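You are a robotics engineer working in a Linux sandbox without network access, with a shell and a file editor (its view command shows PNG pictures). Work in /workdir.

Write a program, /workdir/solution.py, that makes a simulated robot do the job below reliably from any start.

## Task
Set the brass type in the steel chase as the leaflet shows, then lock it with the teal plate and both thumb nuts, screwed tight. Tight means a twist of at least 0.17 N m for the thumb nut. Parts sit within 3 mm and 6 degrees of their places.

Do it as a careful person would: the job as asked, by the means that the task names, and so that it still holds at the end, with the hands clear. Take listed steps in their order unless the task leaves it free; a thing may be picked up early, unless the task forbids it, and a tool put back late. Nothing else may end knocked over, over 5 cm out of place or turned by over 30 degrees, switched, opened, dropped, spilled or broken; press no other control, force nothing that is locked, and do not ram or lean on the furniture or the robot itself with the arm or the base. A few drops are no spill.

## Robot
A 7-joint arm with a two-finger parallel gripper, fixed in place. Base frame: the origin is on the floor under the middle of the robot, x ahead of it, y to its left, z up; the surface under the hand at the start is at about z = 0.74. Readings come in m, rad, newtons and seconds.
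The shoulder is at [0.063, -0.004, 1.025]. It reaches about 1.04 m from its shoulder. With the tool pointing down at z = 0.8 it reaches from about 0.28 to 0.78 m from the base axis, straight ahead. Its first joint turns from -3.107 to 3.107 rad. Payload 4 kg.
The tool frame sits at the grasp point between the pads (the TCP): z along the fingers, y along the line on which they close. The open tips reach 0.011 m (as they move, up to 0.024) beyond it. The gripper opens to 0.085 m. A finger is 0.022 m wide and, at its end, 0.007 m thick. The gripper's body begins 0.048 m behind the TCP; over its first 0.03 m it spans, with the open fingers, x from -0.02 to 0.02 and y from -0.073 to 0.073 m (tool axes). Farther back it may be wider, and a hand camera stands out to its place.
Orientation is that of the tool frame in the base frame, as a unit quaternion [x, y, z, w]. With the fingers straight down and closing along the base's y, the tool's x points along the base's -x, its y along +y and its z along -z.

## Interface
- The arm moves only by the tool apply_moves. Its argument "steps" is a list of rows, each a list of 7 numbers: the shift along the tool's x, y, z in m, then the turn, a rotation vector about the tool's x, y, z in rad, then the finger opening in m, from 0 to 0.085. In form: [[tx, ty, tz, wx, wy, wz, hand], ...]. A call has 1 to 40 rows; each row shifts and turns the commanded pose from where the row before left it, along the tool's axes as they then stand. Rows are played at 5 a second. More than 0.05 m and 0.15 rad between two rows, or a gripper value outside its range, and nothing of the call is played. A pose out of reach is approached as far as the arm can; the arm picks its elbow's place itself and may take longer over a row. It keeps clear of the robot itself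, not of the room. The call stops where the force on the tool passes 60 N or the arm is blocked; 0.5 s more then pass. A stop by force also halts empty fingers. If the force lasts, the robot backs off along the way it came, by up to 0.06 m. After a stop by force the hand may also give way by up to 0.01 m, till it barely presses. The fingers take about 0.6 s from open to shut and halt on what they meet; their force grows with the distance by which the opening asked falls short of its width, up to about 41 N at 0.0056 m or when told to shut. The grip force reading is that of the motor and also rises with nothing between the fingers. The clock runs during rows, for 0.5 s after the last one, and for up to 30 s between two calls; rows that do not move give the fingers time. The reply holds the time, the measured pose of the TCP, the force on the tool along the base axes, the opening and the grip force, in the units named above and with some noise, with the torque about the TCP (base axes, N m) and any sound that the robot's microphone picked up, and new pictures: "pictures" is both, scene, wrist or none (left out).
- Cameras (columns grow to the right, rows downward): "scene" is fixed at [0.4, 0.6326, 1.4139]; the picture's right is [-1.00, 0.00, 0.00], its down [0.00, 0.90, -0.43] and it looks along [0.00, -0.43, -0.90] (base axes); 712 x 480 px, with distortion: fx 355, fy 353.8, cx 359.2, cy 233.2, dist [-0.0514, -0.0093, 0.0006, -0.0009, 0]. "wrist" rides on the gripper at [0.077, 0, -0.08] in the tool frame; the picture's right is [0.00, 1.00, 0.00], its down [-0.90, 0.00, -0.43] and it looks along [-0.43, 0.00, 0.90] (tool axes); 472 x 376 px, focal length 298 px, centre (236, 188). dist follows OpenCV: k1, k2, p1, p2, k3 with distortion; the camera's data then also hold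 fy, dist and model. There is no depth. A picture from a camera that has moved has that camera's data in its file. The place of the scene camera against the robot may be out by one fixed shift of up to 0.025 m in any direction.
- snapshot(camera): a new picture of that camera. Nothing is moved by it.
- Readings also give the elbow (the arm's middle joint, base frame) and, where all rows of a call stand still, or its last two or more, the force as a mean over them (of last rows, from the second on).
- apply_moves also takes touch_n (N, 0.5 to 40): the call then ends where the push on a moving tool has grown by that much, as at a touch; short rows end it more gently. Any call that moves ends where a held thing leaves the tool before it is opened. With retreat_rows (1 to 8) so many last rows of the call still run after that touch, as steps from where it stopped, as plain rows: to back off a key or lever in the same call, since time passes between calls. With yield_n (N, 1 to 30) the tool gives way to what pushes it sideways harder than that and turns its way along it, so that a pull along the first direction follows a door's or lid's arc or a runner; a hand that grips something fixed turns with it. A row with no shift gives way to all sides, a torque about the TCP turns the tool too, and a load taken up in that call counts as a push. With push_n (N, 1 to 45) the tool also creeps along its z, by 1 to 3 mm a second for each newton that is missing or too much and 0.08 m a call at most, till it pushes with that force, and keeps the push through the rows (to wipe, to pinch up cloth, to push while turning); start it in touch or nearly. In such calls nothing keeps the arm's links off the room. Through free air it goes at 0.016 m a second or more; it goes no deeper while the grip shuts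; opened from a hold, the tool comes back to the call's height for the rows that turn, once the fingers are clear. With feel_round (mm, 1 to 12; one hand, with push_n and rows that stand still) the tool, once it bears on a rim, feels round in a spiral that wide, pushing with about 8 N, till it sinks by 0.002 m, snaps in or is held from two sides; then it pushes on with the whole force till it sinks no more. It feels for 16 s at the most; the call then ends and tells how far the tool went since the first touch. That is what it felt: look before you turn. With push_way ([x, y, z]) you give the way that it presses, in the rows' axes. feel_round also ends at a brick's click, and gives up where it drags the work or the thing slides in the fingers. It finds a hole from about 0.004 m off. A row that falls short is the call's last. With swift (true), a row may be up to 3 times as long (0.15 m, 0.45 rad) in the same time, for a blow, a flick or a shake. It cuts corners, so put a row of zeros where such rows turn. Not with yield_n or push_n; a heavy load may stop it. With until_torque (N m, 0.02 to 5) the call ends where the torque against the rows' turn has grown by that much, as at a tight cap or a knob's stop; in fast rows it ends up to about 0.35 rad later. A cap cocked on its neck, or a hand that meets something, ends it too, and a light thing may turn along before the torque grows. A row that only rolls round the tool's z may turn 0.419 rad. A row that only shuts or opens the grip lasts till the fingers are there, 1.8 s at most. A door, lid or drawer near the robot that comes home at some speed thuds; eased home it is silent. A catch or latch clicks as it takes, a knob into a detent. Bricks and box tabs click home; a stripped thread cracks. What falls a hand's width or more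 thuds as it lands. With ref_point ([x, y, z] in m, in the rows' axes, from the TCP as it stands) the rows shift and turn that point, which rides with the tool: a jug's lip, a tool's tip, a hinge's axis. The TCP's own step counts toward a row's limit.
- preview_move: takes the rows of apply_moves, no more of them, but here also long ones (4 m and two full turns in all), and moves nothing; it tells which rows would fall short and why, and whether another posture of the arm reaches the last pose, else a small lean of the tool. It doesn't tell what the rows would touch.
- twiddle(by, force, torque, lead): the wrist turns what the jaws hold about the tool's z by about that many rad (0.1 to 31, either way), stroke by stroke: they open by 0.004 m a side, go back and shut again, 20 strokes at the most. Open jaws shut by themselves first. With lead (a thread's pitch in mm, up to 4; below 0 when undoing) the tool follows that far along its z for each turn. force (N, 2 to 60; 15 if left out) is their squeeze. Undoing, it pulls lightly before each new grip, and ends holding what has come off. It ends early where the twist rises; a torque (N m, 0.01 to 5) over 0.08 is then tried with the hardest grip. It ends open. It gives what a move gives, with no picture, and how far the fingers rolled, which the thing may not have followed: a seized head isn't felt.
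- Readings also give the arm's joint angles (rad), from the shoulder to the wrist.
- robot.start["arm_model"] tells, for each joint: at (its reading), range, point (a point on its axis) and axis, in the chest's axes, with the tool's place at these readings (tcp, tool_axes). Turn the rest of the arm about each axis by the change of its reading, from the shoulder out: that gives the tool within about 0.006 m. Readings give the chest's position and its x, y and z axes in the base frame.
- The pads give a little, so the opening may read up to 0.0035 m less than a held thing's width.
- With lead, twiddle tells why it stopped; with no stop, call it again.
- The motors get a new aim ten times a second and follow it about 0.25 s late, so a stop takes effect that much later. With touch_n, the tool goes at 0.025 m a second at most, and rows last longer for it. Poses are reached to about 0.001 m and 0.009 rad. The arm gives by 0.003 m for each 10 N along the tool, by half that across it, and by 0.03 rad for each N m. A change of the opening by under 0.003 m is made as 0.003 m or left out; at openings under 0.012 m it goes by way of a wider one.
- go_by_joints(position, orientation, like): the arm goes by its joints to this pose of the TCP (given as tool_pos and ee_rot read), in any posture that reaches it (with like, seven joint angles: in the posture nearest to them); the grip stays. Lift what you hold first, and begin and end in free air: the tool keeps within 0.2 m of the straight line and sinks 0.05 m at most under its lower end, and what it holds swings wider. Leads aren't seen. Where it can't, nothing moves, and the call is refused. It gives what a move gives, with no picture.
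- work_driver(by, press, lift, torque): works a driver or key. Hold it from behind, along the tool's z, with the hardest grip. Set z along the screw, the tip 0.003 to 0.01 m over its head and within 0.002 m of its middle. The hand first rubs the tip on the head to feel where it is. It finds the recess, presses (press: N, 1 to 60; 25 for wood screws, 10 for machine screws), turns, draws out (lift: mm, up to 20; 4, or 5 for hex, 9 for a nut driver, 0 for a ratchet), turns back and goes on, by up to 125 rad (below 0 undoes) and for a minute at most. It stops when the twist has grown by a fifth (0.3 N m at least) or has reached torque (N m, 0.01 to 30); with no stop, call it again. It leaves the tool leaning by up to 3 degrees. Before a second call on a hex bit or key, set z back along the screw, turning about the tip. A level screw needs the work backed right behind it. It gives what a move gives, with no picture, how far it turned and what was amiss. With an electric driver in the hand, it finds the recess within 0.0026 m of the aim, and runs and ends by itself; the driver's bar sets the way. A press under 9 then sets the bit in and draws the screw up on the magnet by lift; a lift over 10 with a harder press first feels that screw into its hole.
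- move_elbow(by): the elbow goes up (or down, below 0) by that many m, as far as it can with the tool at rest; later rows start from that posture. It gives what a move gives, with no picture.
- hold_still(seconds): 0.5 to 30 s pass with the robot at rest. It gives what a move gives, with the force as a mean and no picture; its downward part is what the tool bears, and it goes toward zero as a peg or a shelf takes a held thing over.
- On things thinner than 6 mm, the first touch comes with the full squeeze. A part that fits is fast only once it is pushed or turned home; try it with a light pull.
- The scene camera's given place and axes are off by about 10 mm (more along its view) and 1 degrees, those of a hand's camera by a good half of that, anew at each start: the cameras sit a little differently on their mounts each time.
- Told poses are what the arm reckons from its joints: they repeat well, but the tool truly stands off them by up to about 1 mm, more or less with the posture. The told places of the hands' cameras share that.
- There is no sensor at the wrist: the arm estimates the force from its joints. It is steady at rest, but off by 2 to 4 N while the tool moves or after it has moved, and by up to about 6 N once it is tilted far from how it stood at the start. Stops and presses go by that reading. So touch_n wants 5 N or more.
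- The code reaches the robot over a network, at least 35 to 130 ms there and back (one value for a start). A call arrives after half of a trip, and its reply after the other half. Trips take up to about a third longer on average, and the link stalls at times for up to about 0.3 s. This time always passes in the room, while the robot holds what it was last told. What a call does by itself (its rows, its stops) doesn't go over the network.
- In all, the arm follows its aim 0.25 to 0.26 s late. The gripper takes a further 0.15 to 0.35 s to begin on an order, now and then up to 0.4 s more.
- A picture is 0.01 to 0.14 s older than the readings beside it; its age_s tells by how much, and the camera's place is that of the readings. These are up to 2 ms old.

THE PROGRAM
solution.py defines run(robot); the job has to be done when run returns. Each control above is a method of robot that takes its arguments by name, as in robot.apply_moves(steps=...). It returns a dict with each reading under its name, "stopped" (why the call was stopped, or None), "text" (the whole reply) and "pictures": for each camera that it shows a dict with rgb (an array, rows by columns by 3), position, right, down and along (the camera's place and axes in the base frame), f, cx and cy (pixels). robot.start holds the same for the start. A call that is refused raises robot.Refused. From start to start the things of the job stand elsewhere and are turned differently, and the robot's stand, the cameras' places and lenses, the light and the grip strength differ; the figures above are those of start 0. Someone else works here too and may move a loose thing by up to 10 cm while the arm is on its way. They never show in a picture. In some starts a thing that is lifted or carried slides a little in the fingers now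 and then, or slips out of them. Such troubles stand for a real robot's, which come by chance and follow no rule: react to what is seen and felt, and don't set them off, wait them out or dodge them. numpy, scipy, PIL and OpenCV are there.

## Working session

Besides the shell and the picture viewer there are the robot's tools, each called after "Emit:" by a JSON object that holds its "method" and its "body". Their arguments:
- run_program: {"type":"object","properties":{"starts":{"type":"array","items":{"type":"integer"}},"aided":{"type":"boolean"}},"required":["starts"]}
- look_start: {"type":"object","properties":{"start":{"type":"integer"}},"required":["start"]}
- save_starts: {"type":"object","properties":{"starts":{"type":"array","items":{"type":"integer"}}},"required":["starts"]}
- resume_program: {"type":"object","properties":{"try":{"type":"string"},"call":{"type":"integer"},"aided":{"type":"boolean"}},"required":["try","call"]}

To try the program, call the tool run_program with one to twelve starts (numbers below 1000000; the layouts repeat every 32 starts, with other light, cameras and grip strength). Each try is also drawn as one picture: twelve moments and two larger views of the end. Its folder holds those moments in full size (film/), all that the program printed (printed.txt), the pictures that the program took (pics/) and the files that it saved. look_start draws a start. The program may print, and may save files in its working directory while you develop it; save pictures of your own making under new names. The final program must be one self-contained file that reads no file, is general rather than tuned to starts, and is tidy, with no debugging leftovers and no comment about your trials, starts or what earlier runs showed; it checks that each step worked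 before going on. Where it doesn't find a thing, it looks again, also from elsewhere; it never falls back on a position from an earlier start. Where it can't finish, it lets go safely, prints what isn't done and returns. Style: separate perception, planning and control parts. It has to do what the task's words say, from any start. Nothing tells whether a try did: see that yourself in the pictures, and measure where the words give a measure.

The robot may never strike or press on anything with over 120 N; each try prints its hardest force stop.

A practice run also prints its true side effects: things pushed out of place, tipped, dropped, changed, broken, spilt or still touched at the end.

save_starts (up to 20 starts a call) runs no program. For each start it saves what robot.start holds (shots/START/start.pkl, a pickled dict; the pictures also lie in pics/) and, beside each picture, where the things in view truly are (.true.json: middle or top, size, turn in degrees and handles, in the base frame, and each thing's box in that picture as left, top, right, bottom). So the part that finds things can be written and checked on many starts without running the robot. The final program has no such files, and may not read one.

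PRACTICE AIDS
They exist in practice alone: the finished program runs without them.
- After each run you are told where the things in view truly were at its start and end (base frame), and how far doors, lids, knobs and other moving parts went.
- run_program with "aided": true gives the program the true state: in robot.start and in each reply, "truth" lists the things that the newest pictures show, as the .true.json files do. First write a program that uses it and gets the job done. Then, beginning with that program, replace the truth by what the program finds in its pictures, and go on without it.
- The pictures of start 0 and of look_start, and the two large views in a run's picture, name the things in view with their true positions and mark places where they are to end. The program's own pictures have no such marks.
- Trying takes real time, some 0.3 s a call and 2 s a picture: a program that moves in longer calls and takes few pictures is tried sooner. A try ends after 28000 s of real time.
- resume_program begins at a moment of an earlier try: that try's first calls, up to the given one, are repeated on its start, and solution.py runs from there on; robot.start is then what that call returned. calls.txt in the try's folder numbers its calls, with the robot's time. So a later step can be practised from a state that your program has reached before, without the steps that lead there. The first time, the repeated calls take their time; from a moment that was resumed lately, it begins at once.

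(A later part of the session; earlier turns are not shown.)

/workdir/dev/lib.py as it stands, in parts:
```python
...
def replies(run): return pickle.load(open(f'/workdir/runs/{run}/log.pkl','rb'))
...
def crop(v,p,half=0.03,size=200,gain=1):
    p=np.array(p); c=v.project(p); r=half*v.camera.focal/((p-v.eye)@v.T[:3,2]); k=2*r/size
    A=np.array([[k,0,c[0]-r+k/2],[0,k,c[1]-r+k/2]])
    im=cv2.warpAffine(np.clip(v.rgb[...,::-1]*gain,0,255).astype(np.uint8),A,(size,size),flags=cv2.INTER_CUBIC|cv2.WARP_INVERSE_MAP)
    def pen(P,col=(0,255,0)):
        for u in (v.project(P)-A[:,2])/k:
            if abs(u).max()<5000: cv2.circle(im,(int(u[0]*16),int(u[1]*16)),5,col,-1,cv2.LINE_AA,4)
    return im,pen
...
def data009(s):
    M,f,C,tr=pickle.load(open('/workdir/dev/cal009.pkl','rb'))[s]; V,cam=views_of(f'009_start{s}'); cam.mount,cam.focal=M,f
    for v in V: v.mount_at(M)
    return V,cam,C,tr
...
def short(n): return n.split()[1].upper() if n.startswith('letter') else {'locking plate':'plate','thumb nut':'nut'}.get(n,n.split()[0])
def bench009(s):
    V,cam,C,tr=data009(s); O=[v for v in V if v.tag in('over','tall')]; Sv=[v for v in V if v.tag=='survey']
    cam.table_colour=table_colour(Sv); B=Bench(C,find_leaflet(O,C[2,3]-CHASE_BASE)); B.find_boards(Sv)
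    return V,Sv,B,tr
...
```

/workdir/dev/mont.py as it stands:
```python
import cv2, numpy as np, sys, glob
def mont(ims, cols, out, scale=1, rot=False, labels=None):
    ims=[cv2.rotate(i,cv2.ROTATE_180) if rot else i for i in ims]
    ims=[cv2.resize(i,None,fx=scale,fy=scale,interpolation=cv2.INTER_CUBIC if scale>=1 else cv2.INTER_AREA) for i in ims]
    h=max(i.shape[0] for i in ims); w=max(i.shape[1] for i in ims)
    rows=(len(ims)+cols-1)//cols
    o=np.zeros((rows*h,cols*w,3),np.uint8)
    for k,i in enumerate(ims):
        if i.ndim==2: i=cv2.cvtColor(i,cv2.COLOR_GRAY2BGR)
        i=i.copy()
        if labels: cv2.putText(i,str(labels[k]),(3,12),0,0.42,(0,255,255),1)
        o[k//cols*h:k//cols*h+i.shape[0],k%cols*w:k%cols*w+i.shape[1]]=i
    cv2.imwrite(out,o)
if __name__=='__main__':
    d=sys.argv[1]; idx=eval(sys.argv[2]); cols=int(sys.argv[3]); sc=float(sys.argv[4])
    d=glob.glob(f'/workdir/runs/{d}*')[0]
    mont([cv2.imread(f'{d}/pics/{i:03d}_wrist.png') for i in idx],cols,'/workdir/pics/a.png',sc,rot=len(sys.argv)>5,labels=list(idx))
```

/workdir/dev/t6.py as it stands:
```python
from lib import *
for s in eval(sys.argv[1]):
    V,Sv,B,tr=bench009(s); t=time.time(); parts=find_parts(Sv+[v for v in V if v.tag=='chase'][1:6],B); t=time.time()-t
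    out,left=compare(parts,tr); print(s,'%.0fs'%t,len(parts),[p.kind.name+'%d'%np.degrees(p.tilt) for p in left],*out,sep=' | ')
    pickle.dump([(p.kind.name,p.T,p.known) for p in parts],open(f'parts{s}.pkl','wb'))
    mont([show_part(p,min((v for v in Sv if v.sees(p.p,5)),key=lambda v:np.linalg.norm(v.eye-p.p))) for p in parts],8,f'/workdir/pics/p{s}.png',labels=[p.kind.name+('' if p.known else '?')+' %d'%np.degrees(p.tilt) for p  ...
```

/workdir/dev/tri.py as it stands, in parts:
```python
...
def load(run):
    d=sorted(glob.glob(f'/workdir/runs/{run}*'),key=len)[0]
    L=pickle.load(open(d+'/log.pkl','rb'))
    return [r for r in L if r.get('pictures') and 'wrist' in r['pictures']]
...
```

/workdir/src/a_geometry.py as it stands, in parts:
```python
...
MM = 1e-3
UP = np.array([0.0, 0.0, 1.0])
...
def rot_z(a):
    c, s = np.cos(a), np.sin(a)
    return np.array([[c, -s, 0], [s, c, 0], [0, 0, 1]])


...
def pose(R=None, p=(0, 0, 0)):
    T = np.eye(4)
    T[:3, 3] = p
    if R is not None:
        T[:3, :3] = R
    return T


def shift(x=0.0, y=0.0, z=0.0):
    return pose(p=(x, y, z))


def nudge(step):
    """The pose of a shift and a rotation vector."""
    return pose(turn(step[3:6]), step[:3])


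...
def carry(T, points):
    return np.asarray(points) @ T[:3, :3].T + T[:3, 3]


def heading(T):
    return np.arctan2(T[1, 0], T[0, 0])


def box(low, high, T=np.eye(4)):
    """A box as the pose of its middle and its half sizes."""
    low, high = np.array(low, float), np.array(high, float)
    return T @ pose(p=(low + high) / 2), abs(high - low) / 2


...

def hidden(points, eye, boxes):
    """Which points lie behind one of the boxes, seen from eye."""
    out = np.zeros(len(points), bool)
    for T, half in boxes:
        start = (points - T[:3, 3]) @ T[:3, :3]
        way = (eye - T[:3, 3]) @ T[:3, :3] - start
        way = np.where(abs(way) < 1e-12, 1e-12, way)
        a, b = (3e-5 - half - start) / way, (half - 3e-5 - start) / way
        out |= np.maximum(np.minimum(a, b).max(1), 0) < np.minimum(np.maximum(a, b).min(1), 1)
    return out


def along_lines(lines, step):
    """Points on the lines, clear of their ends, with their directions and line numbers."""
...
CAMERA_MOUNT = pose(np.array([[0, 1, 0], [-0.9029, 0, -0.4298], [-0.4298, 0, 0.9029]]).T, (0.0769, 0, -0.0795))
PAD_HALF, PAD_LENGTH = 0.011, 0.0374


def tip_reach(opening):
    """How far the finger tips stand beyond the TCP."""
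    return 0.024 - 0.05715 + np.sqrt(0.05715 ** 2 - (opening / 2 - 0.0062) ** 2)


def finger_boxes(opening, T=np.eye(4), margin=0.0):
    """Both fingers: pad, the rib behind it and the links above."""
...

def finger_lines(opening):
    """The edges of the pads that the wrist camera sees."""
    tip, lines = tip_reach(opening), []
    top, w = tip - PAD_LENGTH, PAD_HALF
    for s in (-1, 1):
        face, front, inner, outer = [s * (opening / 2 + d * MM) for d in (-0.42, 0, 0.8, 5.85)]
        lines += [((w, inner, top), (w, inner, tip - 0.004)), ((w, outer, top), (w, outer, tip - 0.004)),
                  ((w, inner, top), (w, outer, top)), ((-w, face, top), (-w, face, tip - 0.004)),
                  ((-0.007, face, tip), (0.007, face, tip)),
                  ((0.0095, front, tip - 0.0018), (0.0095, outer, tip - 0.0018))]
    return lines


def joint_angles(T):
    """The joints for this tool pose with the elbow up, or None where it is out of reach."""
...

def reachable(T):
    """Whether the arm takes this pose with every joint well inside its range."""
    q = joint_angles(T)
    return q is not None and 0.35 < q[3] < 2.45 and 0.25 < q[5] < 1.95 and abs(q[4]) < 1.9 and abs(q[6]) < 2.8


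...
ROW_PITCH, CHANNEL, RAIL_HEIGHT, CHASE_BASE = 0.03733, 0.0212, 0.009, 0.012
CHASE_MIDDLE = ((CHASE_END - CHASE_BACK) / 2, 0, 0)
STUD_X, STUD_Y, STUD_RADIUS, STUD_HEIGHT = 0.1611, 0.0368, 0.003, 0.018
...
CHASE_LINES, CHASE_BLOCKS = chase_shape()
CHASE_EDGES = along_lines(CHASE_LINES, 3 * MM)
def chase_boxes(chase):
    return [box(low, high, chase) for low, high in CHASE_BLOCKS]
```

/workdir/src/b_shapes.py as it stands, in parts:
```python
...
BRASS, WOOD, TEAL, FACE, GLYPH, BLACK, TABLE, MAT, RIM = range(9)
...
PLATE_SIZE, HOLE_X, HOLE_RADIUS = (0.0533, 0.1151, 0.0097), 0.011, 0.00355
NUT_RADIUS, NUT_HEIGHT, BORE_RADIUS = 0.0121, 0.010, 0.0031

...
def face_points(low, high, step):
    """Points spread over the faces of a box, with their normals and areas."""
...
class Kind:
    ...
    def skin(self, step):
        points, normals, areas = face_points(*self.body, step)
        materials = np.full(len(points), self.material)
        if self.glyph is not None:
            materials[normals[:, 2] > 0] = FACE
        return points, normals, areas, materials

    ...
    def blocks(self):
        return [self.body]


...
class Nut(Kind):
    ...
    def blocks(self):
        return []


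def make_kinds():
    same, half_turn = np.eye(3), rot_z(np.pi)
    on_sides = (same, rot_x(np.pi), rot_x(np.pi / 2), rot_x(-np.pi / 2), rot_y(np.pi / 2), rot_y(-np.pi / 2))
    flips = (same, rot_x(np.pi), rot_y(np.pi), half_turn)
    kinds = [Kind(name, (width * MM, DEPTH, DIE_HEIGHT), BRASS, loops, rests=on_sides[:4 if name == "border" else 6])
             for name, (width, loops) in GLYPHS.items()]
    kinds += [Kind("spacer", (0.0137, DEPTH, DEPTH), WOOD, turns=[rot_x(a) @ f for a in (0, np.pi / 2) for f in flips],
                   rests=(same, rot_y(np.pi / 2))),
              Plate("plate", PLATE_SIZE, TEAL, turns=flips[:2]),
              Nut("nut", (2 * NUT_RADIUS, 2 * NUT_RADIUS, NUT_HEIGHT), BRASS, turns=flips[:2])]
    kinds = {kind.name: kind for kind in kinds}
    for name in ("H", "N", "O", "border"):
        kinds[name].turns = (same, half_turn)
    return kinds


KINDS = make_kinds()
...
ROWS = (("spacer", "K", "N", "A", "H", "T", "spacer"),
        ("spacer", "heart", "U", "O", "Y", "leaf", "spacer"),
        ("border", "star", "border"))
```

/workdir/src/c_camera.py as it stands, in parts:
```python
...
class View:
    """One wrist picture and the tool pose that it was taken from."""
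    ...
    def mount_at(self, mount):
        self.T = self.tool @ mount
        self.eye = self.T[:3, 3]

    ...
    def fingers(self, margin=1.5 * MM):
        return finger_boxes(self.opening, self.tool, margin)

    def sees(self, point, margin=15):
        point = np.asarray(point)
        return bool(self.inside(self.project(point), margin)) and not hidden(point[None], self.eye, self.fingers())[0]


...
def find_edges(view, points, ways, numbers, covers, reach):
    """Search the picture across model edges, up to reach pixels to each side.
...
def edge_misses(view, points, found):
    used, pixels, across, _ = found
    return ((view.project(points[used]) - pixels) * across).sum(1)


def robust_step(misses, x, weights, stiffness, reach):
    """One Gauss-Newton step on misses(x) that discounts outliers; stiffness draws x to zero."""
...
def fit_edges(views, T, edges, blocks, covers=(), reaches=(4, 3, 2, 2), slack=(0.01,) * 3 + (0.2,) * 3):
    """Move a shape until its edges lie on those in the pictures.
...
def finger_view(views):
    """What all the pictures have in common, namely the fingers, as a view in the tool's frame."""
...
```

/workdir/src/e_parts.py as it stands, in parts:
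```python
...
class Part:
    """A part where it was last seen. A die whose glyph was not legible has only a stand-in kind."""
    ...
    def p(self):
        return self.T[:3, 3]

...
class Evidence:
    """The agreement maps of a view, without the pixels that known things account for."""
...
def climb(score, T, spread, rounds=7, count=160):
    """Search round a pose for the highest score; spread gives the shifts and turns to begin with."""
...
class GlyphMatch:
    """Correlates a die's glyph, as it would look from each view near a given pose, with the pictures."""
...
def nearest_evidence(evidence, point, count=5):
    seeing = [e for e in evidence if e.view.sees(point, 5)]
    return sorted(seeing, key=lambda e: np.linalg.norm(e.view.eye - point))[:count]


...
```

View /workdir/pics/a.png

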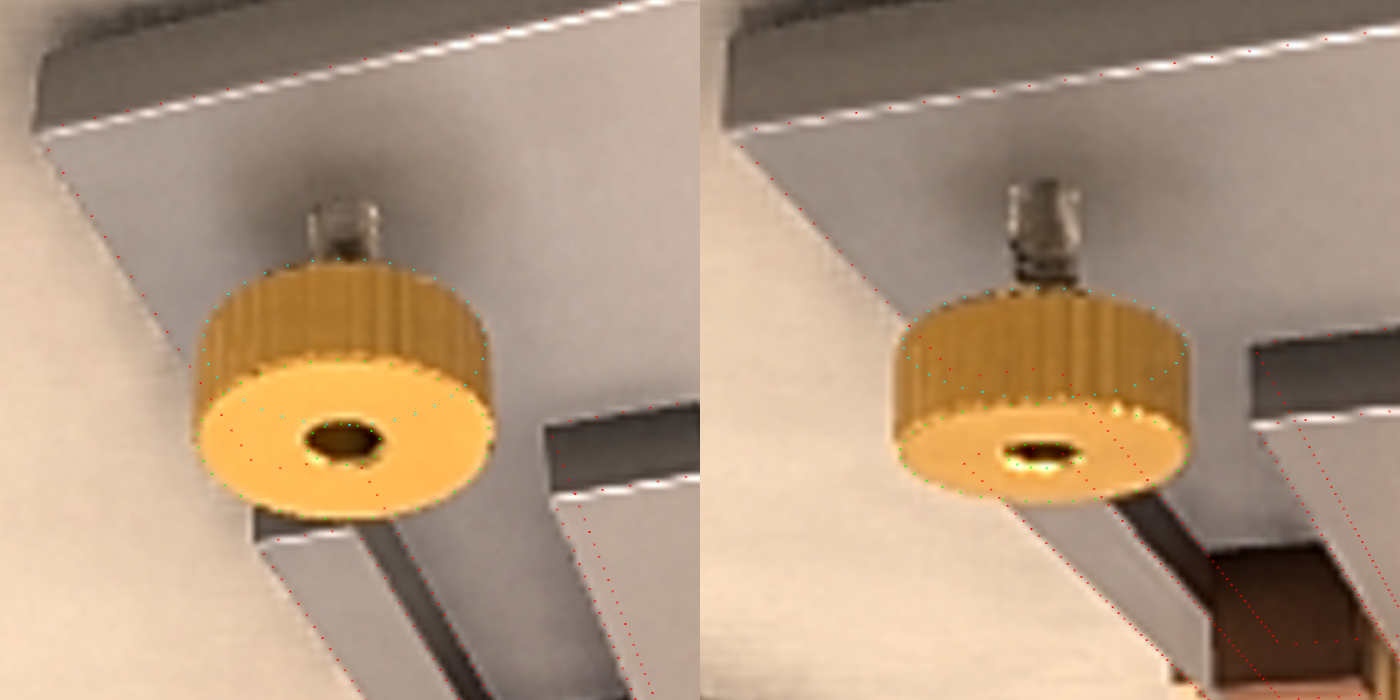

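```bash
cd /workdir; python3 - <<'E'
import re
def sub(f,a,b,n=1):
    s=open(f).read(); assert s.count(a)>=1,(f,a); s=s.replace(a,b) if n==0 else s.replace(a,b,n); open(f,'w').write(s)
f='src/a_geometry.py'
sub(f,'''def hidden(points, eye, boxes):''','''def pack(boxes):
    return np.array([T for T, _ in boxes]), np.array([half for _, half in boxes])


def gaps(Ta, half_a, Tb, half_b):
    """The gaps between pairs of boxes, along the axis that parts them best; below zero they overlap."""
    A, B = Ta[:, :3, :3].transpose(0, 2, 1), Tb[:, :3, :3].transpose(0, 2, 1)
    crossed = np.cross(A[:, :, None], B[:, None]).reshape(-1, 9, 3)
    sizes = np.linalg.norm(crossed, axis=2, keepdims=True)
    axes = np.concatenate([A, B, np.where(sizes > 0.05, crossed / (sizes + 1e-12), A[:, :1])], 1)
    apart = abs(axes @ (Tb[:, :3, 3:] - Ta[:, :3, 3:]))
    extents = abs(axes @ Ta[:, :3, :3]) @ half_a[..., None] + abs(axes @ Tb[:, :3, :3]) @ half_b[..., None]
    return (apart - extents).max((1, 2))


def hidden(points, eye, boxes):''')
sub(f,'''PAD_HALF, PAD_LENGTH = 0.011, 0.0374
''','''PAD_HALF, PAD_LENGTH = 0.011, 0.0374

# Knuckles, palm and wrist, the block on the palm's back, the camera and the housing above it.
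HAND_BLOCKS = (((-0.02, -0.068, -0.1), (0.02, 0.068, -0.045)), ((-0.044, -0.044, -0.36), (0.044, 0.044, -0.078)),
               ((-0.058, -0.025, -0.145), (0, 0.025, -0.095)), ((0.04, -0.02, -0.125), (0.105, 0.02, -0.068)),
               ((0, -0.05, -0.185), (0.08, 0.05, -0.135)))
''')
sub(f,'''def finger_lines(opening):''','''def hand_boxes(opening):
    return finger_boxes(opening) + [box(low, high) for low, high in HAND_BLOCKS]


def finger_lines(opening):''')
sub(f,'''def reachable(T):
    """Whether the arm takes this pose with every joint well inside its range."""
    q = joint_angles(T)
    return q is not None and 0.35 < q[3] < 2.45 and 0.25 < q[5] < 1.95 and abs(q[4]) < 1.9 and abs(q[6]) < 2.8
''','''def joint_room(T):
    """How far the joints stay from their limits, a stretched arm and a straight wrist at this pose."""
    q = joint_angles(T)
    if q is None:
        return -1.0
    return min(q[3] - 0.25, 2.53 - q[3], q[5] - 0.15, 2.04 - q[5], 2.4 - abs(q[4]), (3.0 - abs(q[6])) / 2)


def reachable(T):
    return joint_room(T) > 0.1
''')
f='src/b_shapes.py'
sub(f,"NUT_RADIUS, NUT_HEIGHT, BORE_RADIUS = 0.0121, 0.010, 0.0031","NUT_RADIUS, NUT_HEIGHT, NUT_WALL, BORE_RADIUS = 0.0121, 0.0117, 0.010, 0.0031")
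sub(f,'''        points, normals, areas = face_points(*self.body, step)
        radii =''','''        points, normals, areas = face_points(self.body[0] + (NUT_HEIGHT - NUT_WALL) * UP, self.body[1], step)
        radii =''')
sub(f,"Nut(\"nut\", (2 * NUT_RADIUS, 2 * NUT_RADIUS, NUT_HEIGHT), BRASS, turns=flips[:2])","Nut(\"nut\", (2 * NUT_RADIUS, 2 * NUT_RADIUS, NUT_HEIGHT), BRASS)")
s=open(f).read()
s+='''


def make_places():
    """Each kind of part with its pose in the chase, in the leaflet's order."""
    places = []
    for number, row in enumerate(ROWS):
        x = 0.0
        for kind in map(KINDS.get, row):
            places.append((kind, shift(x + kind.half[0], (1 - number) * ROW_PITCH, kind.half[2])))
            x += kind.size[0]
    places.append((KINDS["plate"], shift(STUD_X - HOLE_X, 0, PLATE_SIZE[2] / 2)))
    return places + [(KINDS["nut"], shift(STUD_X, s * STUD_Y, PLATE_SIZE[2] + NUT_HEIGHT / 2)) for s in (1, -1)]


PLACES = make_places()
'''
open(f,'w').write(s)
E
cd dev; (python3 t6.py 0,1,9,11,15 > o1.txt 2>&1 &  python3 t6.py 17,18,27,45,62 > o2.txt 2>&1; wait); cat o1.txt o2.txt
```

```text
0 | 11s | 20 | ['plate4', 'border0', 'nut24', 'nut21'] | spacer->spacer d[-0.6  0.  -2. ] yaw 1 tilt 1/0 | T->K? d[-2.2 -0.1 -0.1] yaw 166 tilt 92/90 | spacer->spacer d[-0.4  0.3 -1.7] yaw 1 tilt 3/0 | heart->heart d[-0.2  0.  -2. ] yaw 0 tilt 2/0 | U->K? d[-1.8 -0.2 -2.9] yaw 90 tilt 114/90
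1 | 13s | 20 | ['plate3', 'border1', 'nut2', 'nut14'] | spacer->spacer d[-0.8  0.5 -2.7] yaw 1 tilt 2/0 | K->K d[-0.4 -0.3 -2.5] yaw 0 tilt 1/0 | N->N d[-0.4 -0.1 -2.6] yaw 1 tilt 1/0 | A->K? d[-0.3  0.7 -1.7] yaw 89 tilt 105/90 | H->K? d[-0.3  1.4  1.1] yaw 86 tilt 108/90 | T->T d[-0.5  0.6 -1.9] yaw 0 tilt 3/0 | spacer->spacer d[-1.7 -0.1 -2.9] yaw 0 tilt 0/0 | spacer->spacer d[-1.7 -0.1 -2.3] yaw 1 tilt 0/0 | heart->heart d[-0.4 -0.4 -2.1] yaw 1 tilt 20/22 | U->U d[-0.  -0.3 -2.1] yaw 0 tilt 3/0 | O->O d[-0.7 -0.4 -2.6] yaw 1 tilt 0/0 | Y->Y d[-0.4 -0.1 -2.4] yaw 0 tilt 0/0 | leaf->leaf d[-0.1 -0.7 -2.2] yaw 0 tilt 0/0 | spacer->spacer d[-0.9  0.4 -2.1] yaw 2 tilt 3/0 | border->border d[-0.6  0.1 -2.9] yaw 0 tilt 1/0 | star->star d[-0.8 -0.  -2.6] yaw 1 tilt 0/0
9 | 14s | 20 | ['plate6', 'nut11', 'nut5', 'border1'] | spacer->spacer d[ 0.1  0.5 -2.1] yaw 0 tilt 2/0 | N->N d[ 0.4  0.7 -1.9] yaw 0 tilt 1/0 | H->H d[ 0.6 -0.5 -1.8] yaw 0 tilt 4/0 | T->K? d[-0.7  1.  -2.4] yaw 1 tilt 177/90 | spacer->spacer d[-0.   0.9 -2. ] yaw 3 tilt 1/0 | heart->K? d[ 1.2  0.9 -1.8] yaw 1 tilt 107/90 | U->U d[ 0.1 -0.3 -2.5] yaw 1 tilt 3/0 | O->O d[ 0.   0.6 -1.9] yaw 1 tilt 0/0 | Y->K? d[ 0.9  0.7 -2. ] yaw 141 tilt 111/90 | leaf->leaf d[ 0.3 -0.1 -2.1] yaw 1 tilt 0/0 | spacer->spacer d[-0.1  0.5 -2.7] yaw 1 tilt 1/0 | border->border d[ 0.4 -0.1 -2.2] yaw 0 tilt 1/0 | star->star d[ 0.7  0.  -1.9] yaw 0 tilt 1/0
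11 | 14s | 20 | ['plate3', 'nut7', 'nut3', 'border2'] | spacer->spacer d[-1.2  1.  -3.1] yaw 1 tilt 1/0 | K->K d[-0.8  0.3 -1.7] yaw 1 tilt 2/0 | N->N d[-0.5  0.1 -3.3] yaw 0 tilt 1/0 | A->A d[-0.7  0.3 -3.7] yaw 0 tilt 1/0 | H->H d[-0.6 -0.1 -2.5] yaw 0 tilt 2/0 | T->T d[-0.1  0.1 -2.3] yaw 1 tilt 3/0 | spacer->spacer d[-0.9  0.5 -3.7] yaw 0 tilt 19/21 | spacer->spacer d[-0.8  0.  -2.9] yaw 1 tilt 2/0 | heart->heart d[-1.4  0.6 -2.4] yaw 1 tilt 3/0 | U->U d[-1.1 -0.6 -2.4] yaw 1 tilt 2/0 | O->O d[-1.1 -0.4 -2.2] yaw 2 tilt 16/12 | Y->Y d[-0.4  0.1 -2.3] yaw 0 tilt 1/0 | leaf->leaf d[-1.2 -0.1 -2.8] yaw 1 tilt 1/0 | spacer->spacer d[-1.   0.7 -2. ] yaw 1 tilt 0/0 | star->K? d[-0.2  1.7 -1.9] yaw 1 tilt 110/90
15 | 15s | 19 | ['plate6', 'nut9', 'border1', 'nut4'] | spacer->spacer d[-0.1  0.3 -2. ] yaw 0 tilt 0/0 | K->K d[-0.2  0.2 -2.1] yaw 0 tilt 2/0 | spacer->spacer d[-0.2  0.  -1.9] yaw 0 tilt 4/0 | spacer->spacer d[-0.   0.3 -2.5] yaw 0 tilt 2/0 | heart->heart d[-0.1  1.  -2. ] yaw 1 tilt 2/0 | U->U d[ 0.1  0.1 -1.9] yaw 0 tilt 2/0 | O->O d[-0.4  0.1 -2.3] yaw 2 tilt 1/0 | Y->Y d[-0.2  0.3 -2.4] yaw 0 tilt 2/0 | MISSING leaf [0.599 0.432 0.758] | spacer->spacer d[-0.3 -0.3 -1.9] yaw 0 tilt 6/0 | border->border d[-0.2  0.4 -1.8] yaw 0 tilt 1/0 | star->star d[-0.2  0.3 -2. ] yaw 0 tilt 1/0
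17 | 13s | 20 | ['plate4', 'K64', 'border1', 'nut15'] | spacer->spacer d[-0.3  0.1 -2.1] yaw 0 tilt 4/0 | spacer->spacer d[-0.1 -0.  -1.7] yaw 0 tilt 1/0 | heart->heart d[-0.3  0.5 -1.9] yaw 0 tilt 1/0 | Y->Y d[-0.3  0.1 -1.7] yaw 0 tilt 1/0 | leaf->leaf d[-0.3  0.5 -2.4] yaw 0 tilt 1/0 | spacer->spacer d[-0.5 -0.6 -2. ] yaw 1 tilt 1/0 | star->K? d[ 0.3  0.5 -1. ] yaw 1 tilt 173/90
18 | 12s | 20 | ['plate2', 'border5', 'nut3', 'nut5'] | U->K? d[-1.8  0.3 -2.1] yaw 73 tilt 106/90
27 | 18s | 18 | ['plate9', 'border1', 'nut9', 'nut11'] | spacer->spacer d[-0.7  0.2 -0.6] yaw 1 tilt 1/90 | K->K d[-0.7 -0.  -2.1] yaw 0 tilt 2/0 | N->N d[-0.7 -0.4 -2.1] yaw 0 tilt 1/0 | MISSING A [0.622 0.559 0.752] | H->H d[-0.5 -0.4 -2.4] yaw 0 tilt 2/0 | T->T d[-1.2 -0.1 -2. ] yaw 0 tilt 2/0 | MISSING heart [0.687 0.446 0.752] | U->U d[-0.5 -0.2 -2.1] yaw 1 tilt 25/26 | O->O d[-0.8 -0.4 -2.3] yaw 1 tilt 1/0 | Y->Y d[-0.9  0.1 -2.5] yaw 0 tilt 1/0 | leaf->leaf d[-0.7 -0.2 -2.4] yaw 0 tilt 1/0 | border->border d[-0.6  0.5 -2.1] yaw 0 tilt 0/0
45 | 13s | 20 | ['plate1', 'border0', 'nut18', 'nut5'] | K->K? d[ 1.1 -0.6 -1.4] yaw 89 tilt 113/90 | N->K? d[ 0.3 -0.7 -2.4] yaw 86 tilt 114/90 | heart->heart d[ 0.  -0.7 -2. ] yaw 0 tilt 1/0 | Y->Y d[-0.3 -0.7 -2. ] yaw 0 tilt 0/0 | border->border d[-0.5 -2.4 -0.9] yaw 1 tilt 107/90
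62 | 10s | 21 | ['plate1', 'plate6', 'border8', 'nut15', 'nut1'] | K->K d[-0.6  0.6 -1.9] yaw 0 tilt 1/0 | N->N d[-0.6  0.3 -1.9] yaw 1 tilt 1/0 | T->T d[-0.7 -0.1 -1.7] yaw 1 tilt 1/0 | U->U d[-0.4  0.4 -1.8] yaw 1 tilt 18/14 | O->O d[-0.8  0.2 -2.2] yaw 1 tilt 1/0 | Y->Y d[-0.8  0.3 -1.8] yaw 0 tilt 1/0 | spacer->spacer d[-0.8  0.3 -2.1] yaw 1 tilt 2/0 | border->border d[-0.2  0.5 -1.7] yaw 0 tilt 1/0 | star->star d[-0.5  0.5 -1.8] yaw 0 tilt 1/0
```

```bash
cd /workdir/dev; cat > t10.py <<'E'
from lib import *
for s in (0,1,11,15,62):
    V,Sv,B,tr=bench009(s); C=B.chase
    parts=[Part(KINDS[n],T,0,k) for n,T,k in pickle.load(open(f'parts{s}.pkl','rb'))]
    C2,sh=fit_edges([v for v in Sv if v.sees(B.middle)],C,CHASE_EDGES,CHASE_BLOCKS)
    D=[];G=[]
    ev=[Evidence(v,B) for v in Sv]
    for t in tr:
        c=np.array(t['centre']); p=min(parts,key=lambda p:np.linalg.norm(p.p-c))
        if t['tilt']>3 or np.linalg.norm(p.p-c)>.008: continue
        near=nearest_evidence(ev,p.p)
        T,share=fit_edges([e.view for e in near],p.T,p.kind.edges,p.kind.blocks(),reaches=(3,2,2))
        g=np.nan
        if p.kind.glyph:
            m=GlyphMatch(p.kind,p.T,near); Tg,_=climb(m,p.T,np.array([.001,.001,.002,0,0,.02])); g=(Tg[2,3]-c[2])*1000
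        D.append([*(p.p-c)*1000,*(T[:3,3]-c)*1000,np.degrees(Part(p.kind,T).tilt),share,g])
    print(s,'f',V[0].camera.focal,'chase z',C[2,3],C2[2,3],np.nanmean(D,0).round(2),np.nanstd(D,0).round(2))
E
python3 t10.py
```

```text
0 f 299.6632623802141 chase z 0.7521017077420952 0.7516364174942104 [-0.38 -0.01 -1.51 -0.35  0.03 -1.57  0.64  0.86 -1.48] [0.2  0.17 0.25 0.19 0.22 0.21 0.33 0.04 0.18]
1 f 300.02232456205513 chase z 0.7517950811657834 0.7488514366553202 [-0.69 -0.03 -2.45 -0.37 -0.08 -2.4   0.92  0.66 -2.4 ] [0.5  0.34 0.3  0.41 0.37 0.28 0.52 0.07 0.23]
11 f 299.08951096751343 chase z 0.7514125551904791 0.7487905137439544 [-0.81  0.2  -2.62 -0.99  0.23 -2.52  1.51  0.6  -2.56] [0.37 0.41 0.53 0.47 0.41 0.65 1.07 0.05 0.5 ]
15 f 299.44808714212036 chase z 0.751869541108737 0.749908981868223 [-0.15  0.28 -1.98 -0.24  0.26 -1.8   0.96  0.8  -1.79] [0.15 0.3  0.28 0.16 0.26 0.5  0.61 0.06 0.27]
62 f 298.89482436483956 chase z 0.7519482291055073 0.7504271728712755 [-0.57  0.3  -1.76 -0.52  0.25 -1.71  0.67  0.83 -1.74] [0.26 0.3  0.28 0.33 0.26 0.25 0.5  0.04 0.23]
```

```bash
cd /workdir/dev; cat > t11.py <<'E'
from lib import *
def cal(views, more, chase, free):
    camera = views[0].camera
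    mount, focal, centre = camera.mount, camera.focal, camera.centre.copy()
    hand = finger_view(views + more)
    finger_edges = along_lines(finger_lines(hand.opening), 0.7 * MM)
    points, ways, numbers = CHASE_EDGES
    def adopt(x):
        camera.mount, camera.focal = mount @ nudge(x[6:12]), focal * (1 + x[12]); camera.k=x[13]; camera.ay=1+x[14]; camera.centre=centre+x[15:17]*300
        hand.mount_at(camera.mount)
        for view, play in zip(views, x[19:].reshape(-1, 6)): view.mount_at(nudge(play) @ camera.mount)
        return chase @ nudge(x[:6]) @ np.diag([1+x[17],1+x[18],1,1])
    def misses(x):
        moved = carry(adopt(x), points)
        return np.concatenate([edge_misses(v, moved, f) for v, f in zip(views, found)] + [edge_misses(hand, finger_edges[0], found[-1])])
    x = np.zeros(19 + 6 * len(views))
    for reach in (4, 3, 2, 2, 2, 2):
        now = adopt(x)
        found = [find_edges(v, carry(now, points), ways @ now[:3, :3].T, numbers, chase_boxes(now) + v.fingers(), reach) for v in views] + [find_edges(hand, *finger_edges, [], min(reach, 3))]
        weights = np.concatenate([f[3] for f in found])
        slack = [1.0] * 12 + [0.05 if k in free else 1e-7 for k in 'fkaccxy'] + ([0.3 * MM] * 3 + [1e-3] * 3) * len(views)
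        x = robust_step(misses, x, weights, 1 / np.square(slack), reach)
    r=misses(x); share = float(np.mean((abs(r) < 0.7) & (weights > 0.02)))
    return x,share,adopt(x),np.median(abs(r))
def project(self, points):
    c = (points - self.eye) @ self.T[:3, :3]; n=c[..., :2] / np.maximum(c[..., 2:], 1e-3)
    return n*(1+getattr(self.camera,'k',0)*np.minimum((n*n).sum(-1,keepdims=True),2))*(1,getattr(self.camera,'ay',1))* self.camera.focal + self.camera.centre
View.project=project
for s in eval(sys.argv[1]):
    pic=replies(f'009_start{s}')[0]['pictures']['wrist']; print(s,{k:v for k,v in pic.items() if k in('f','cx','cy','fy','dist','model')})
    for free in ('f','fk','fkac','fkacxy','xy'):
        V,cam,C,tr=data009(s); cam.focal=pic['f']; W=[v for v in V if v.tag=='chase']+[v for v in V if v.tag=='survey' and v.sees(carry(C,CHASE_MIDDLE))]
        x,share,C2,med=cal(W,[v for v in V if v.tag=='over'],C,free)
        print('  ',free,len(W),'f%% %.2f k %.4f ay%% %.2f c %.1f %.1f sx%% %.2f sy%% %.2f'%(x[12]*100,x[13],x[14]*100,x[15]*300,x[16]*300,x[17]*100,x[18]*100),'share %.3f med %.3f z %.1f'%(share,med,C2[2,3]*1000),(x[6:9]*1000).round(1),'play',np.abs(x[19:].reshape(-1,6)).mean(0).round(5)*1000)
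E
(python3 t11.py 0,1 > o1.txt 2>&1 &  python3 t11.py 11,15 > o2.txt 2>&1; wait); cat o1.txt o2.txt
```

```text
0 {'f': 298.0, 'cx': 236.0, 'cy': 188.0}
   f 12 f% 0.51 k 0.0000 ay% 0.00 c 0.0 0.0 sx% 0.00 sy% 0.00 share 0.903 med 0.209 z 752.1 [-0.   0.   0.1] play [0.27 0.29 0.19 0.38 0.37 0.26]
   fk 12 f% 0.60 k 0.0069 ay% 0.00 c 0.0 0.0 sx% 0.00 sy% 0.00 share 0.911 med 0.203 z 751.9 [-0.1  0.  -0.3] play [0.26 0.27 0.18 0.44 0.42 0.23]
   fkac 12 f% 0.62 k 0.0057 ay% 0.05 c 0.2 1.3 sx% 0.00 sy% 0.00 share 0.913 med 0.205 z 751.6 [-0.   0.1 -0.2] play [0.25 0.27 0.19 0.44 0.38 0.26]
   fkacxy 12 f% -0.08 k 0.0034 ay% 0.01 c 0.2 0.7 sx% 0.85 sy% 0.83 share 0.908 med 0.203 z 751.0 [0.  0.2 0.4] play [0.08 0.1  0.17 0.2  0.26 0.23]
   xy 12 f% -0.00 k 0.0000 ay% 0.00 c 0.0 0.0 sx% 0.88 sy% 0.84 share 0.907 med 0.203 z 751.1 [0.1 0.1 0.4] play [0.09 0.11 0.18 0.24 0.27 0.25]
1 {'f': 298.0, 'cx': 236.0, 'cy': 188.0}
   f 14 f% 0.29 k 0.0000 ay% 0.00 c 0.0 0.0 sx% 0.00 sy% -0.00 share 0.914 med 0.236 z 751.9 [-0.3 -0.1  0.4] play [0.31 0.37 0.29 0.46 0.47 0.32]
   fk 14 f% 0.23 k 0.0070 ay% 0.00 c 0.0 0.0 sx% 0.00 sy% -0.00 share 0.921 med 0.233 z 751.8 [-0.3 -0.2  0.2] play [0.31 0.38 0.32 0.51 0.54 0.29]
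   fkac 14 f% 0.41 k 0.0073 ay% 0.03 c -0.3 1.4 sx% 0.00 sy% -0.00 share 0.924 med 0.231 z 751.6 [-0.3  0.   0.1] play [0.31 0.39 0.28 0.55 0.55 0.29]
   fkacxy 14 f% -0.69 k 0.0026 ay% 0.03 c -0.3 0.8 sx% 1.25 sy% 0.91 share 0.925 med 0.231 z 750.9 [-0.5  0.1  1.2] play [0.17 0.18 0.16 0.2  0.42 0.3 ]
   xy 14 f% -0.00 k 0.0000 ay% -0.00 c 0.0 0.0 sx% 1.10 sy% 0.79 share 0.926 med 0.227 z 750.6 [-0.4  0.   0.6] play [0.22 0.18 0.26 0.23 0.44 0.32]
11 {'f': 298.0, 'cx': 236.0, 'cy': 188.0}
   f 14 f% 0.09 k 0.0000 ay% 0.00 c -0.0 0.0 sx% 0.00 sy% -0.00 share 0.870 med 0.268 z 751.7 [ 0.4  0.1 -0.1] play [0.33 0.44 0.31 0.73 0.57 0.35]
   fk 14 f% 0.08 k 0.0027 ay% 0.00 c -0.0 0.0 sx% 0.00 sy% -0.00 share 0.873 med 0.270 z 751.7 [ 0.4  0.1 -0.1] play [0.33 0.44 0.33 0.74 0.59 0.34]
   fkac 14 f% -0.06 k 0.0028 ay% 0.20 c -0.2 0.8 sx% 0.00 sy% -0.00 share 0.886 med 0.274 z 751.6 [0.4 0.2 0.1] play [0.35 0.44 0.32 0.75 0.62 0.3 ]
   fkacxy 14 f% -0.83 k -0.0000 ay% 0.04 c -0.5 0.5 sx% 1.00 sy% 0.71 share 0.883 med 0.261 z 751.0 [0.4 0.2 0.9] play [0.22 0.41 0.21 0.72 0.29 0.31]
   xy 14 f% -0.00 k 0.0000 ay% -0.00 c -0.0 0.0 sx% 0.86 sy% 0.60 share 0.879 med 0.259 z 750.5 [0.4 0.2 0. ] play [0.23 0.42 0.3  0.71 0.35 0.31]
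15 {'f': 298.0, 'cx': 236.0, 'cy': 188.0}
   f 13 f% 0.37 k 0.0000 ay% 0.00 c -0.0 0.0 sx% 0.00 sy% 0.00 share 0.889 med 0.238 z 751.9 [ 0.  -0.1  0.1] play [0.25 0.29 0.23 0.37 0.38 0.29]
   fk 13 f% 0.39 k 0.0082 ay% 0.00 c -0.0 0.0 sx% 0.00 sy% 0.00 share 0.891 med 0.237 z 751.8 [-0.1 -0.  -0.1] play [0.24 0.27 0.24 0.46 0.46 0.32]
   fkac 13 f% 0.33 k 0.0072 ay% 0.15 c 0.1 1.6 sx% 0.00 sy% 0.00 share 0.893 med 0.239 z 751.5 [-0.1  0.2  0. ] play [0.23 0.27 0.21 0.45 0.44 0.29]
   fkacxy 13 f% -0.49 k 0.0048 ay% 0.06 c 0.1 1.2 sx% 1.00 sy% 0.88 share 0.894 med 0.235 z 750.8 [-0.1  0.2  0.8] play [0.15 0.1  0.14 0.18 0.36 0.35]
   xy 13 f% -0.00 k 0.0000 ay% -0.00 c -0.0 0.0 sx% 0.96 sy% 0.86 share 0.890 med 0.233 z 750.7 [0.  0.1 0.4] play [0.18 0.12 0.19 0.22 0.37 0.33]
```

```bash
cd /workdir/dev; cat > t12.py <<'E'
from lib import *
from scipy.optimize import least_squares
print({short(t['name']):t['size'] for t in data009(0)[3]}) if sys.argv[1].startswith('0') else None
res={}
for s in eval(sys.argv[1]):
    V,cam,C,tr=data009(s); cam.focal=298.; mount=cam.mount
    W=[v for v in V if v.tag in('chase','survey')]
    parts=[Part(KINDS[n],T,0,k) for n,T,k in pickle.load(open(f'parts{s}.pkl','rb'))]
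    D=[]
    for t in tr:
        c=np.array(t['centre']); p=min(parts,key=lambda p:np.linalg.norm(p.p-c))
        if t['tilt']>1 or np.linalg.norm(p.p-c)>.008 or not p.kind.glyph or not p.known: continue
        D.append((p.kind,pose(rot_z(heading(p.T)),[*c[:2],(.746 if c[2]>.755 else .740)+.0115])))
    nd=len(D); hand=finger_view([v for v in V if v.tag in('chase','over')]); fe=along_lines(finger_lines(hand.opening),.7*MM)
    # x: mount6, f, die scale, chase6, chase sx sy, rail h, finger shift3, global xy, dies 3 each, views 6 each
    def adopt(x):
        cam.mount,cam.focal=mount@nudge(x[:6]),298*(1+x[6]); hand.mount_at(cam.mount)
        for v,pl in zip(W,x[22+3*nd:].reshape(-1,6)): v.mount_at(nudge(pl)@cam.mount)
        Ts=[shift(*(x[20:22]+d[:2]))@T@pose(rot_z(d[2]))@np.diag([1+x[7],1+x[7],1,1]) for (k,T),d in zip(D,x[22:22+3*nd].reshape(-1,3))]
        return Ts+[C@nudge(x[8:14])@np.diag([1+x[14],1+x[15],1+x[16],1])]
    E=[k.edges for k,T in D]+[CHASE_EDGES]; Bk=[k.blocks() for k,T in D]+[CHASE_BLOCKS]
    x=np.zeros(22+3*nd+6*len(W))
    def per(v,i,Ts): return np.concatenate([edge_misses(v,carry(Ts[j],E[j][0]),f) for j,f in found[i]]+[np.zeros(0)])
    def misses(x):
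        Ts=adopt(x); P=[carry(T,e[0]) for T,e in zip(Ts,E)]
        return np.concatenate([edge_misses(v,P[j],f) for v,F in zip(W,found) for j,f in F]+[edge_misses(hand,fe[0]+x[17:20],ff)])
    for reach in (4,3,2,2):
        Ts=adopt(x); found=[]
        for v in W:
            F=[]
            for j,T in enumerate(Ts):
                if v.sees(carry(T,CHASE_MIDDLE) if j==nd else T[:3,3],10):
                    U=T.copy(); U[:3,:3]/=np.linalg.norm(U[:3,:3],axis=0)
                    F.append((j,find_edges(v,carry(T,E[j][0]),E[j][1]@U[:3,:3].T,E[j][2],[box(a,b,U) for a,b in Bk[j]] and [(U@shift(*((np.array(a)+b)/2*np.linalg.norm(T[:3,:3],axis=0))),abs(np.array(b)-a)/2*np.linalg.norm(T[:3,:3],axis=0)) for a,b in Bk[j]]+v.fingers(),reach)))
            found.append(F)
        ff=find_edges(hand,fe[0]+x[17:20],*fe[1:],[],3)
        w=np.concatenate([f[3] for F in found for j,f in F]+[ff[3]])
        slack=[1]*6+[.05,.05]+[1]*3+[1e-3,1e-3,1]+[.05,.05,.3]+[.01]*3+[.001]*2+[.0003,.0003,.05]*nd+([.3*MM]*3+[1e-3]*3)*len(W)
        x=robust_step(misses,x,w*.2,1/np.square(slack),reach)
    Ts=adopt(x); r=misses(x); res[s]=(cam.mount,cam.focal,Ts[-1],x)
    print(s,nd,'f%% %.2f die%% %.2f chase z %.1f sx%% %.2f sy%% %.2f rail %.1f'%(x[6]*100,x[7]*100,Ts[-1][2,3]*1000,x[14]*100,x[15]*100,9*(1+x[16])),'finger',(x[17:20]*1000).round(1),'glob',(x[20:22]*1000).round(1),'med %.3f'%np.median(abs(r)),'play',np.abs(x[22+3*nd:].reshape(-1,6)).mean(0).round(5)*1000,flush=True)
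pickle.dump(res,open(f'g{sys.argv[1][0]}.pkl','wb'))
E
(python3 t12.py 0,1,9,11,15 > o1.txt 2>&1 &  python3 t12.py 17,18,27,45,62 > o2.txt 2>&1; wait); cat o1.txt o2.txt
```

```text
{'spacer': [0.014, 0.02, 0.02], 'K': [0.018, 0.02, 0.023], 'N': [0.02, 0.02, 0.023], 'A': [0.02, 0.02, 0.023], 'H': [0.02, 0.02, 0.023], 'T': [0.016, 0.02, 0.023], 'heart': [0.016, 0.02, 0.023], 'U': [0.022, 0.02, 0.023], 'O': [0.021, 0.02, 0.023], 'Y': [0.019, 0.02, 0.023], 'leaf': [0.018, 0.02, 0.023], 'border': [0.052, 0.02, 0.023], 'star': [0.018, 0.02, 0.023]}
0 9 f% -0.21 die% -0.57 chase z 750.9 sx% 1.10 sy% 1.06 rail 9.0 finger [ 0.7 -0.1  0.1] glob [-0.1  0.2] med 0.212 play [0.05 0.05 0.04 0.09 0.1  0.08]
1 9 f% -0.75 die% -0.44 chase z 751.1 sx% 1.24 sy% 0.96 rail 8.8 finger [ 0.4  0.3 -0.1] glob [-0.4 -0.2] med 0.250 play [0.08 0.09 0.06 0.15 0.17 0.12]
9 8 f% -0.34 die% -0.63 chase z 751.3 sx% 0.91 sy% 0.79 rail 8.5 finger [ 0.7 -0.1  0. ] glob [0.5 0.3] med 0.256 play [0.05 0.06 0.05 0.1  0.11 0.07]
11 9 f% -0.80 die% -1.47 chase z 751.2 sx% 1.11 sy% 1.00 rail 8.4 finger [ 0.7 -0.4 -0.7] glob [-0.4 -0. ] med 0.280 play [0.09 0.18 0.08 0.29 0.14 0.11]
15 10 f% -0.09 die% -0.49 chase z 751.1 sx% 1.03 sy% 1.00 rail 8.4 finger [ 1.  -0.1 -0.2] glob [-0.2  0.4] med 0.275 play [0.06 0.05 0.04 0.07 0.13 0.07]
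17 7 f% -0.57 die% -0.58 chase z 750.9 sx% 1.23 sy% 0.93 rail 8.7 finger [0.6 0.1 0.5] glob [-0.   0.7] med 0.236 play [0.04 0.05 0.05 0.07 0.1  0.07]
18 11 f% 0.05 die% -0.32 chase z 751.1 sx% 1.03 sy% 1.04 rail 9.0 finger [ 0.7 -0.   0. ] glob [-0.7  0.1] med 0.224 play [0.08 0.09 0.06 0.13 0.16 0.1 ]
27 9 f% 0.03 die% -0.55 chase z 751.3 sx% 0.89 sy% 0.94 rail 8.5 finger [ 0.9 -0.  -0.5] glob [-0.7 -0.2] med 0.235 play [0.07 0.07 0.04 0.12 0.14 0.08]
45 9 f% -0.49 die% -0.74 chase z 751.1 sx% 1.09 sy% 0.96 rail 8.9 finger [0.4 0.1 0.5] glob [ 0.2 -0.4] med 0.193 play [0.05 0.04 0.02 0.05 0.08 0.07]
62 9 f% -0.14 die% -0.51 chase z 751.2 sx% 0.94 sy% 0.97 rail 8.8 finger [ 0.8  0.1 -0.5] glob [-0.4  0.3] med 0.231 play [0.07 0.05 0.04 0.11 0.13 0.09]
```

```bash
cd /workdir/dev; sed -i "s/pickle.dump(res,open(f'g{sys.argv\[1\]\[0\]}.pkl','wb'))/pass/" t12.py; ls g*.pkl; cat > t13.py <<'E'
from lib import *
G={}
for f in ('g0.pkl','g1.pkl'): G.update(pickle.load(open(f,'rb')))
pts,ways,nums=along_lines(CHASE_LINES,1.5*MM); rows={k:[] for k in range(len(CHASE_LINES))}; ims=[]
for s,(M,f,Cs,x) in G.items():
    V,cam,C,tr=data009(s); cam.mount,cam.focal=M,f; W=[v for v in V if v.tag in('chase','survey')]
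    sc=np.linalg.norm(Cs[:3,:3],axis=0); U=Cs.copy(); U[:3,:3]/=sc; nd=(len(x)-22-6*len(W))//3
    for v,pl in zip(W,x[22+3*nd:].reshape(-1,6)):
        v.mount_at(nudge(pl)@M)
        if not v.sees(carry(U,CHASE_MIDDLE)): continue
        P=pts*(1.0105,1.0097,8.7/9); Pw=carry(U,P)
        fd=find_edges(v,Pw,ways@U[:3,:3].T,nums,[box(np.array(a)*(1.0105,1.0097,8.7/9),np.array(b)*(1.0105,1.0097,8.7/9),U) for a,b in CHASE_BLOCKS]+v.fingers(),3)
        r=edge_misses(v,Pw,fd); J=[(edge_misses(v,carry(U,P+d*1e-4),fd)-r)/.1 for d in np.eye(3)]
        for i,u in enumerate(fd[0]):
            ax=1 if abs(ways[u,0])>.5 else 0
            rows[nums[u]].append((r[i],J[ax][i],J[2][i],fd[3][i]))
        if s==0 and v.tag=='chase' and len(ims)<2 and np.linalg.norm(v.eye-carry(U,CHASE_MIDDLE))<.18:
            im,pen=crop(v,carry(U,[.14,0.02,0]),.05,800,1.4); pen(Pw[fd[0]]); ims.append(im)
for k,R in rows.items():
    R=np.array(R)
    if len(R)<20: continue
    d=np.zeros(2)
    for _ in range(10):
        w=R[:,3]/(1+((R[:,0]+R[:,1:3]@d)/.4)**2); d=-np.linalg.solve(R[:,1:3].T@(R[:,1:3]*w[:,None])+.1*np.eye(2),R[:,1:3].T@(w*R[:,0]))
    a,b=np.array(CHASE_LINES[k])*(1.0105,1.0097,8.7/9)*1000; ax=1 if abs(a[0]-b[0])>1 else 0
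    print(k,'xy'[ax],'%.2f z %.2f'%(a[ax]+d[0],a[2]+d[1]),'n',len(R),'other %.0f..%.0f'%(a[1-ax],b[1-ax]))
mont(ims,2,'/workdir/pics/a.png')
E
python3 t13.py
```

```text
g0.pkl
g1.pkl
0 x -11.16 z 9.17 n 6943 other 60..-60
1 y -59.55 z 8.93 n 9519 other -11..123
2 x 123.19 z 8.98 n 672 other -60..-48
3 y -48.59 z 8.37 n 8956 other 123..0
4 x -0.06 z 8.55 n 1320 other -48..-27
5 y -26.97 z 8.72 n 9232 other 0..123
6 x 123.16 z 8.80 n 1001 other -27..-11
7 y -10.81 z 8.47 n 9410 other 123..0
8 x -0.14 z 8.44 n 1315 other -11..11
9 y 10.77 z 8.68 n 9445 other 0..123
10 x 123.08 z 8.79 n 1044 other 11..27
11 y 26.91 z 8.48 n 9330 other 123..0
12 x -0.16 z 8.52 n 1331 other 27..48
13 y 48.60 z 8.58 n 9044 other 0..123
14 x 123.04 z 8.90 n 690 other 48..60
15 y 59.53 z 8.77 n 9692 other 123..-11
16 x 123.71 z 0.97 n 222 other -60..-48
17 y -48.20 z 0.55 n 7311 other 123..0
18 x 0.18 z 0.23 n 1187 other -48..-27
19 y -27.29 z 0.32 n 1784 other 0..123
20 x 123.55 z 0.67 n 358 other -27..-11
21 y -10.91 z -0.45 n 7908 other 123..0
22 x 0.05 z 0.03 n 1188 other -11..11
23 y 11.13 z -0.83 n 6479 other 0..123
24 x 123.57 z 0.91 n 357 other 11..27
25 y 27.11 z 0.16 n 3212 other 123..0
26 x 0.08 z 0.23 n 1244 other 27..48
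27 y 48.36 z 0.20 n 6724 other 0..123
28 x 123.60 z 1.10 n 228 other 48..60
29 y -59.28 z -0.01 n 3928 other 123..181
30 x 180.54 z 0.44 n 7441 other -60..60
31 y 59.27 z -0.07 n 4067 other 181..123
```

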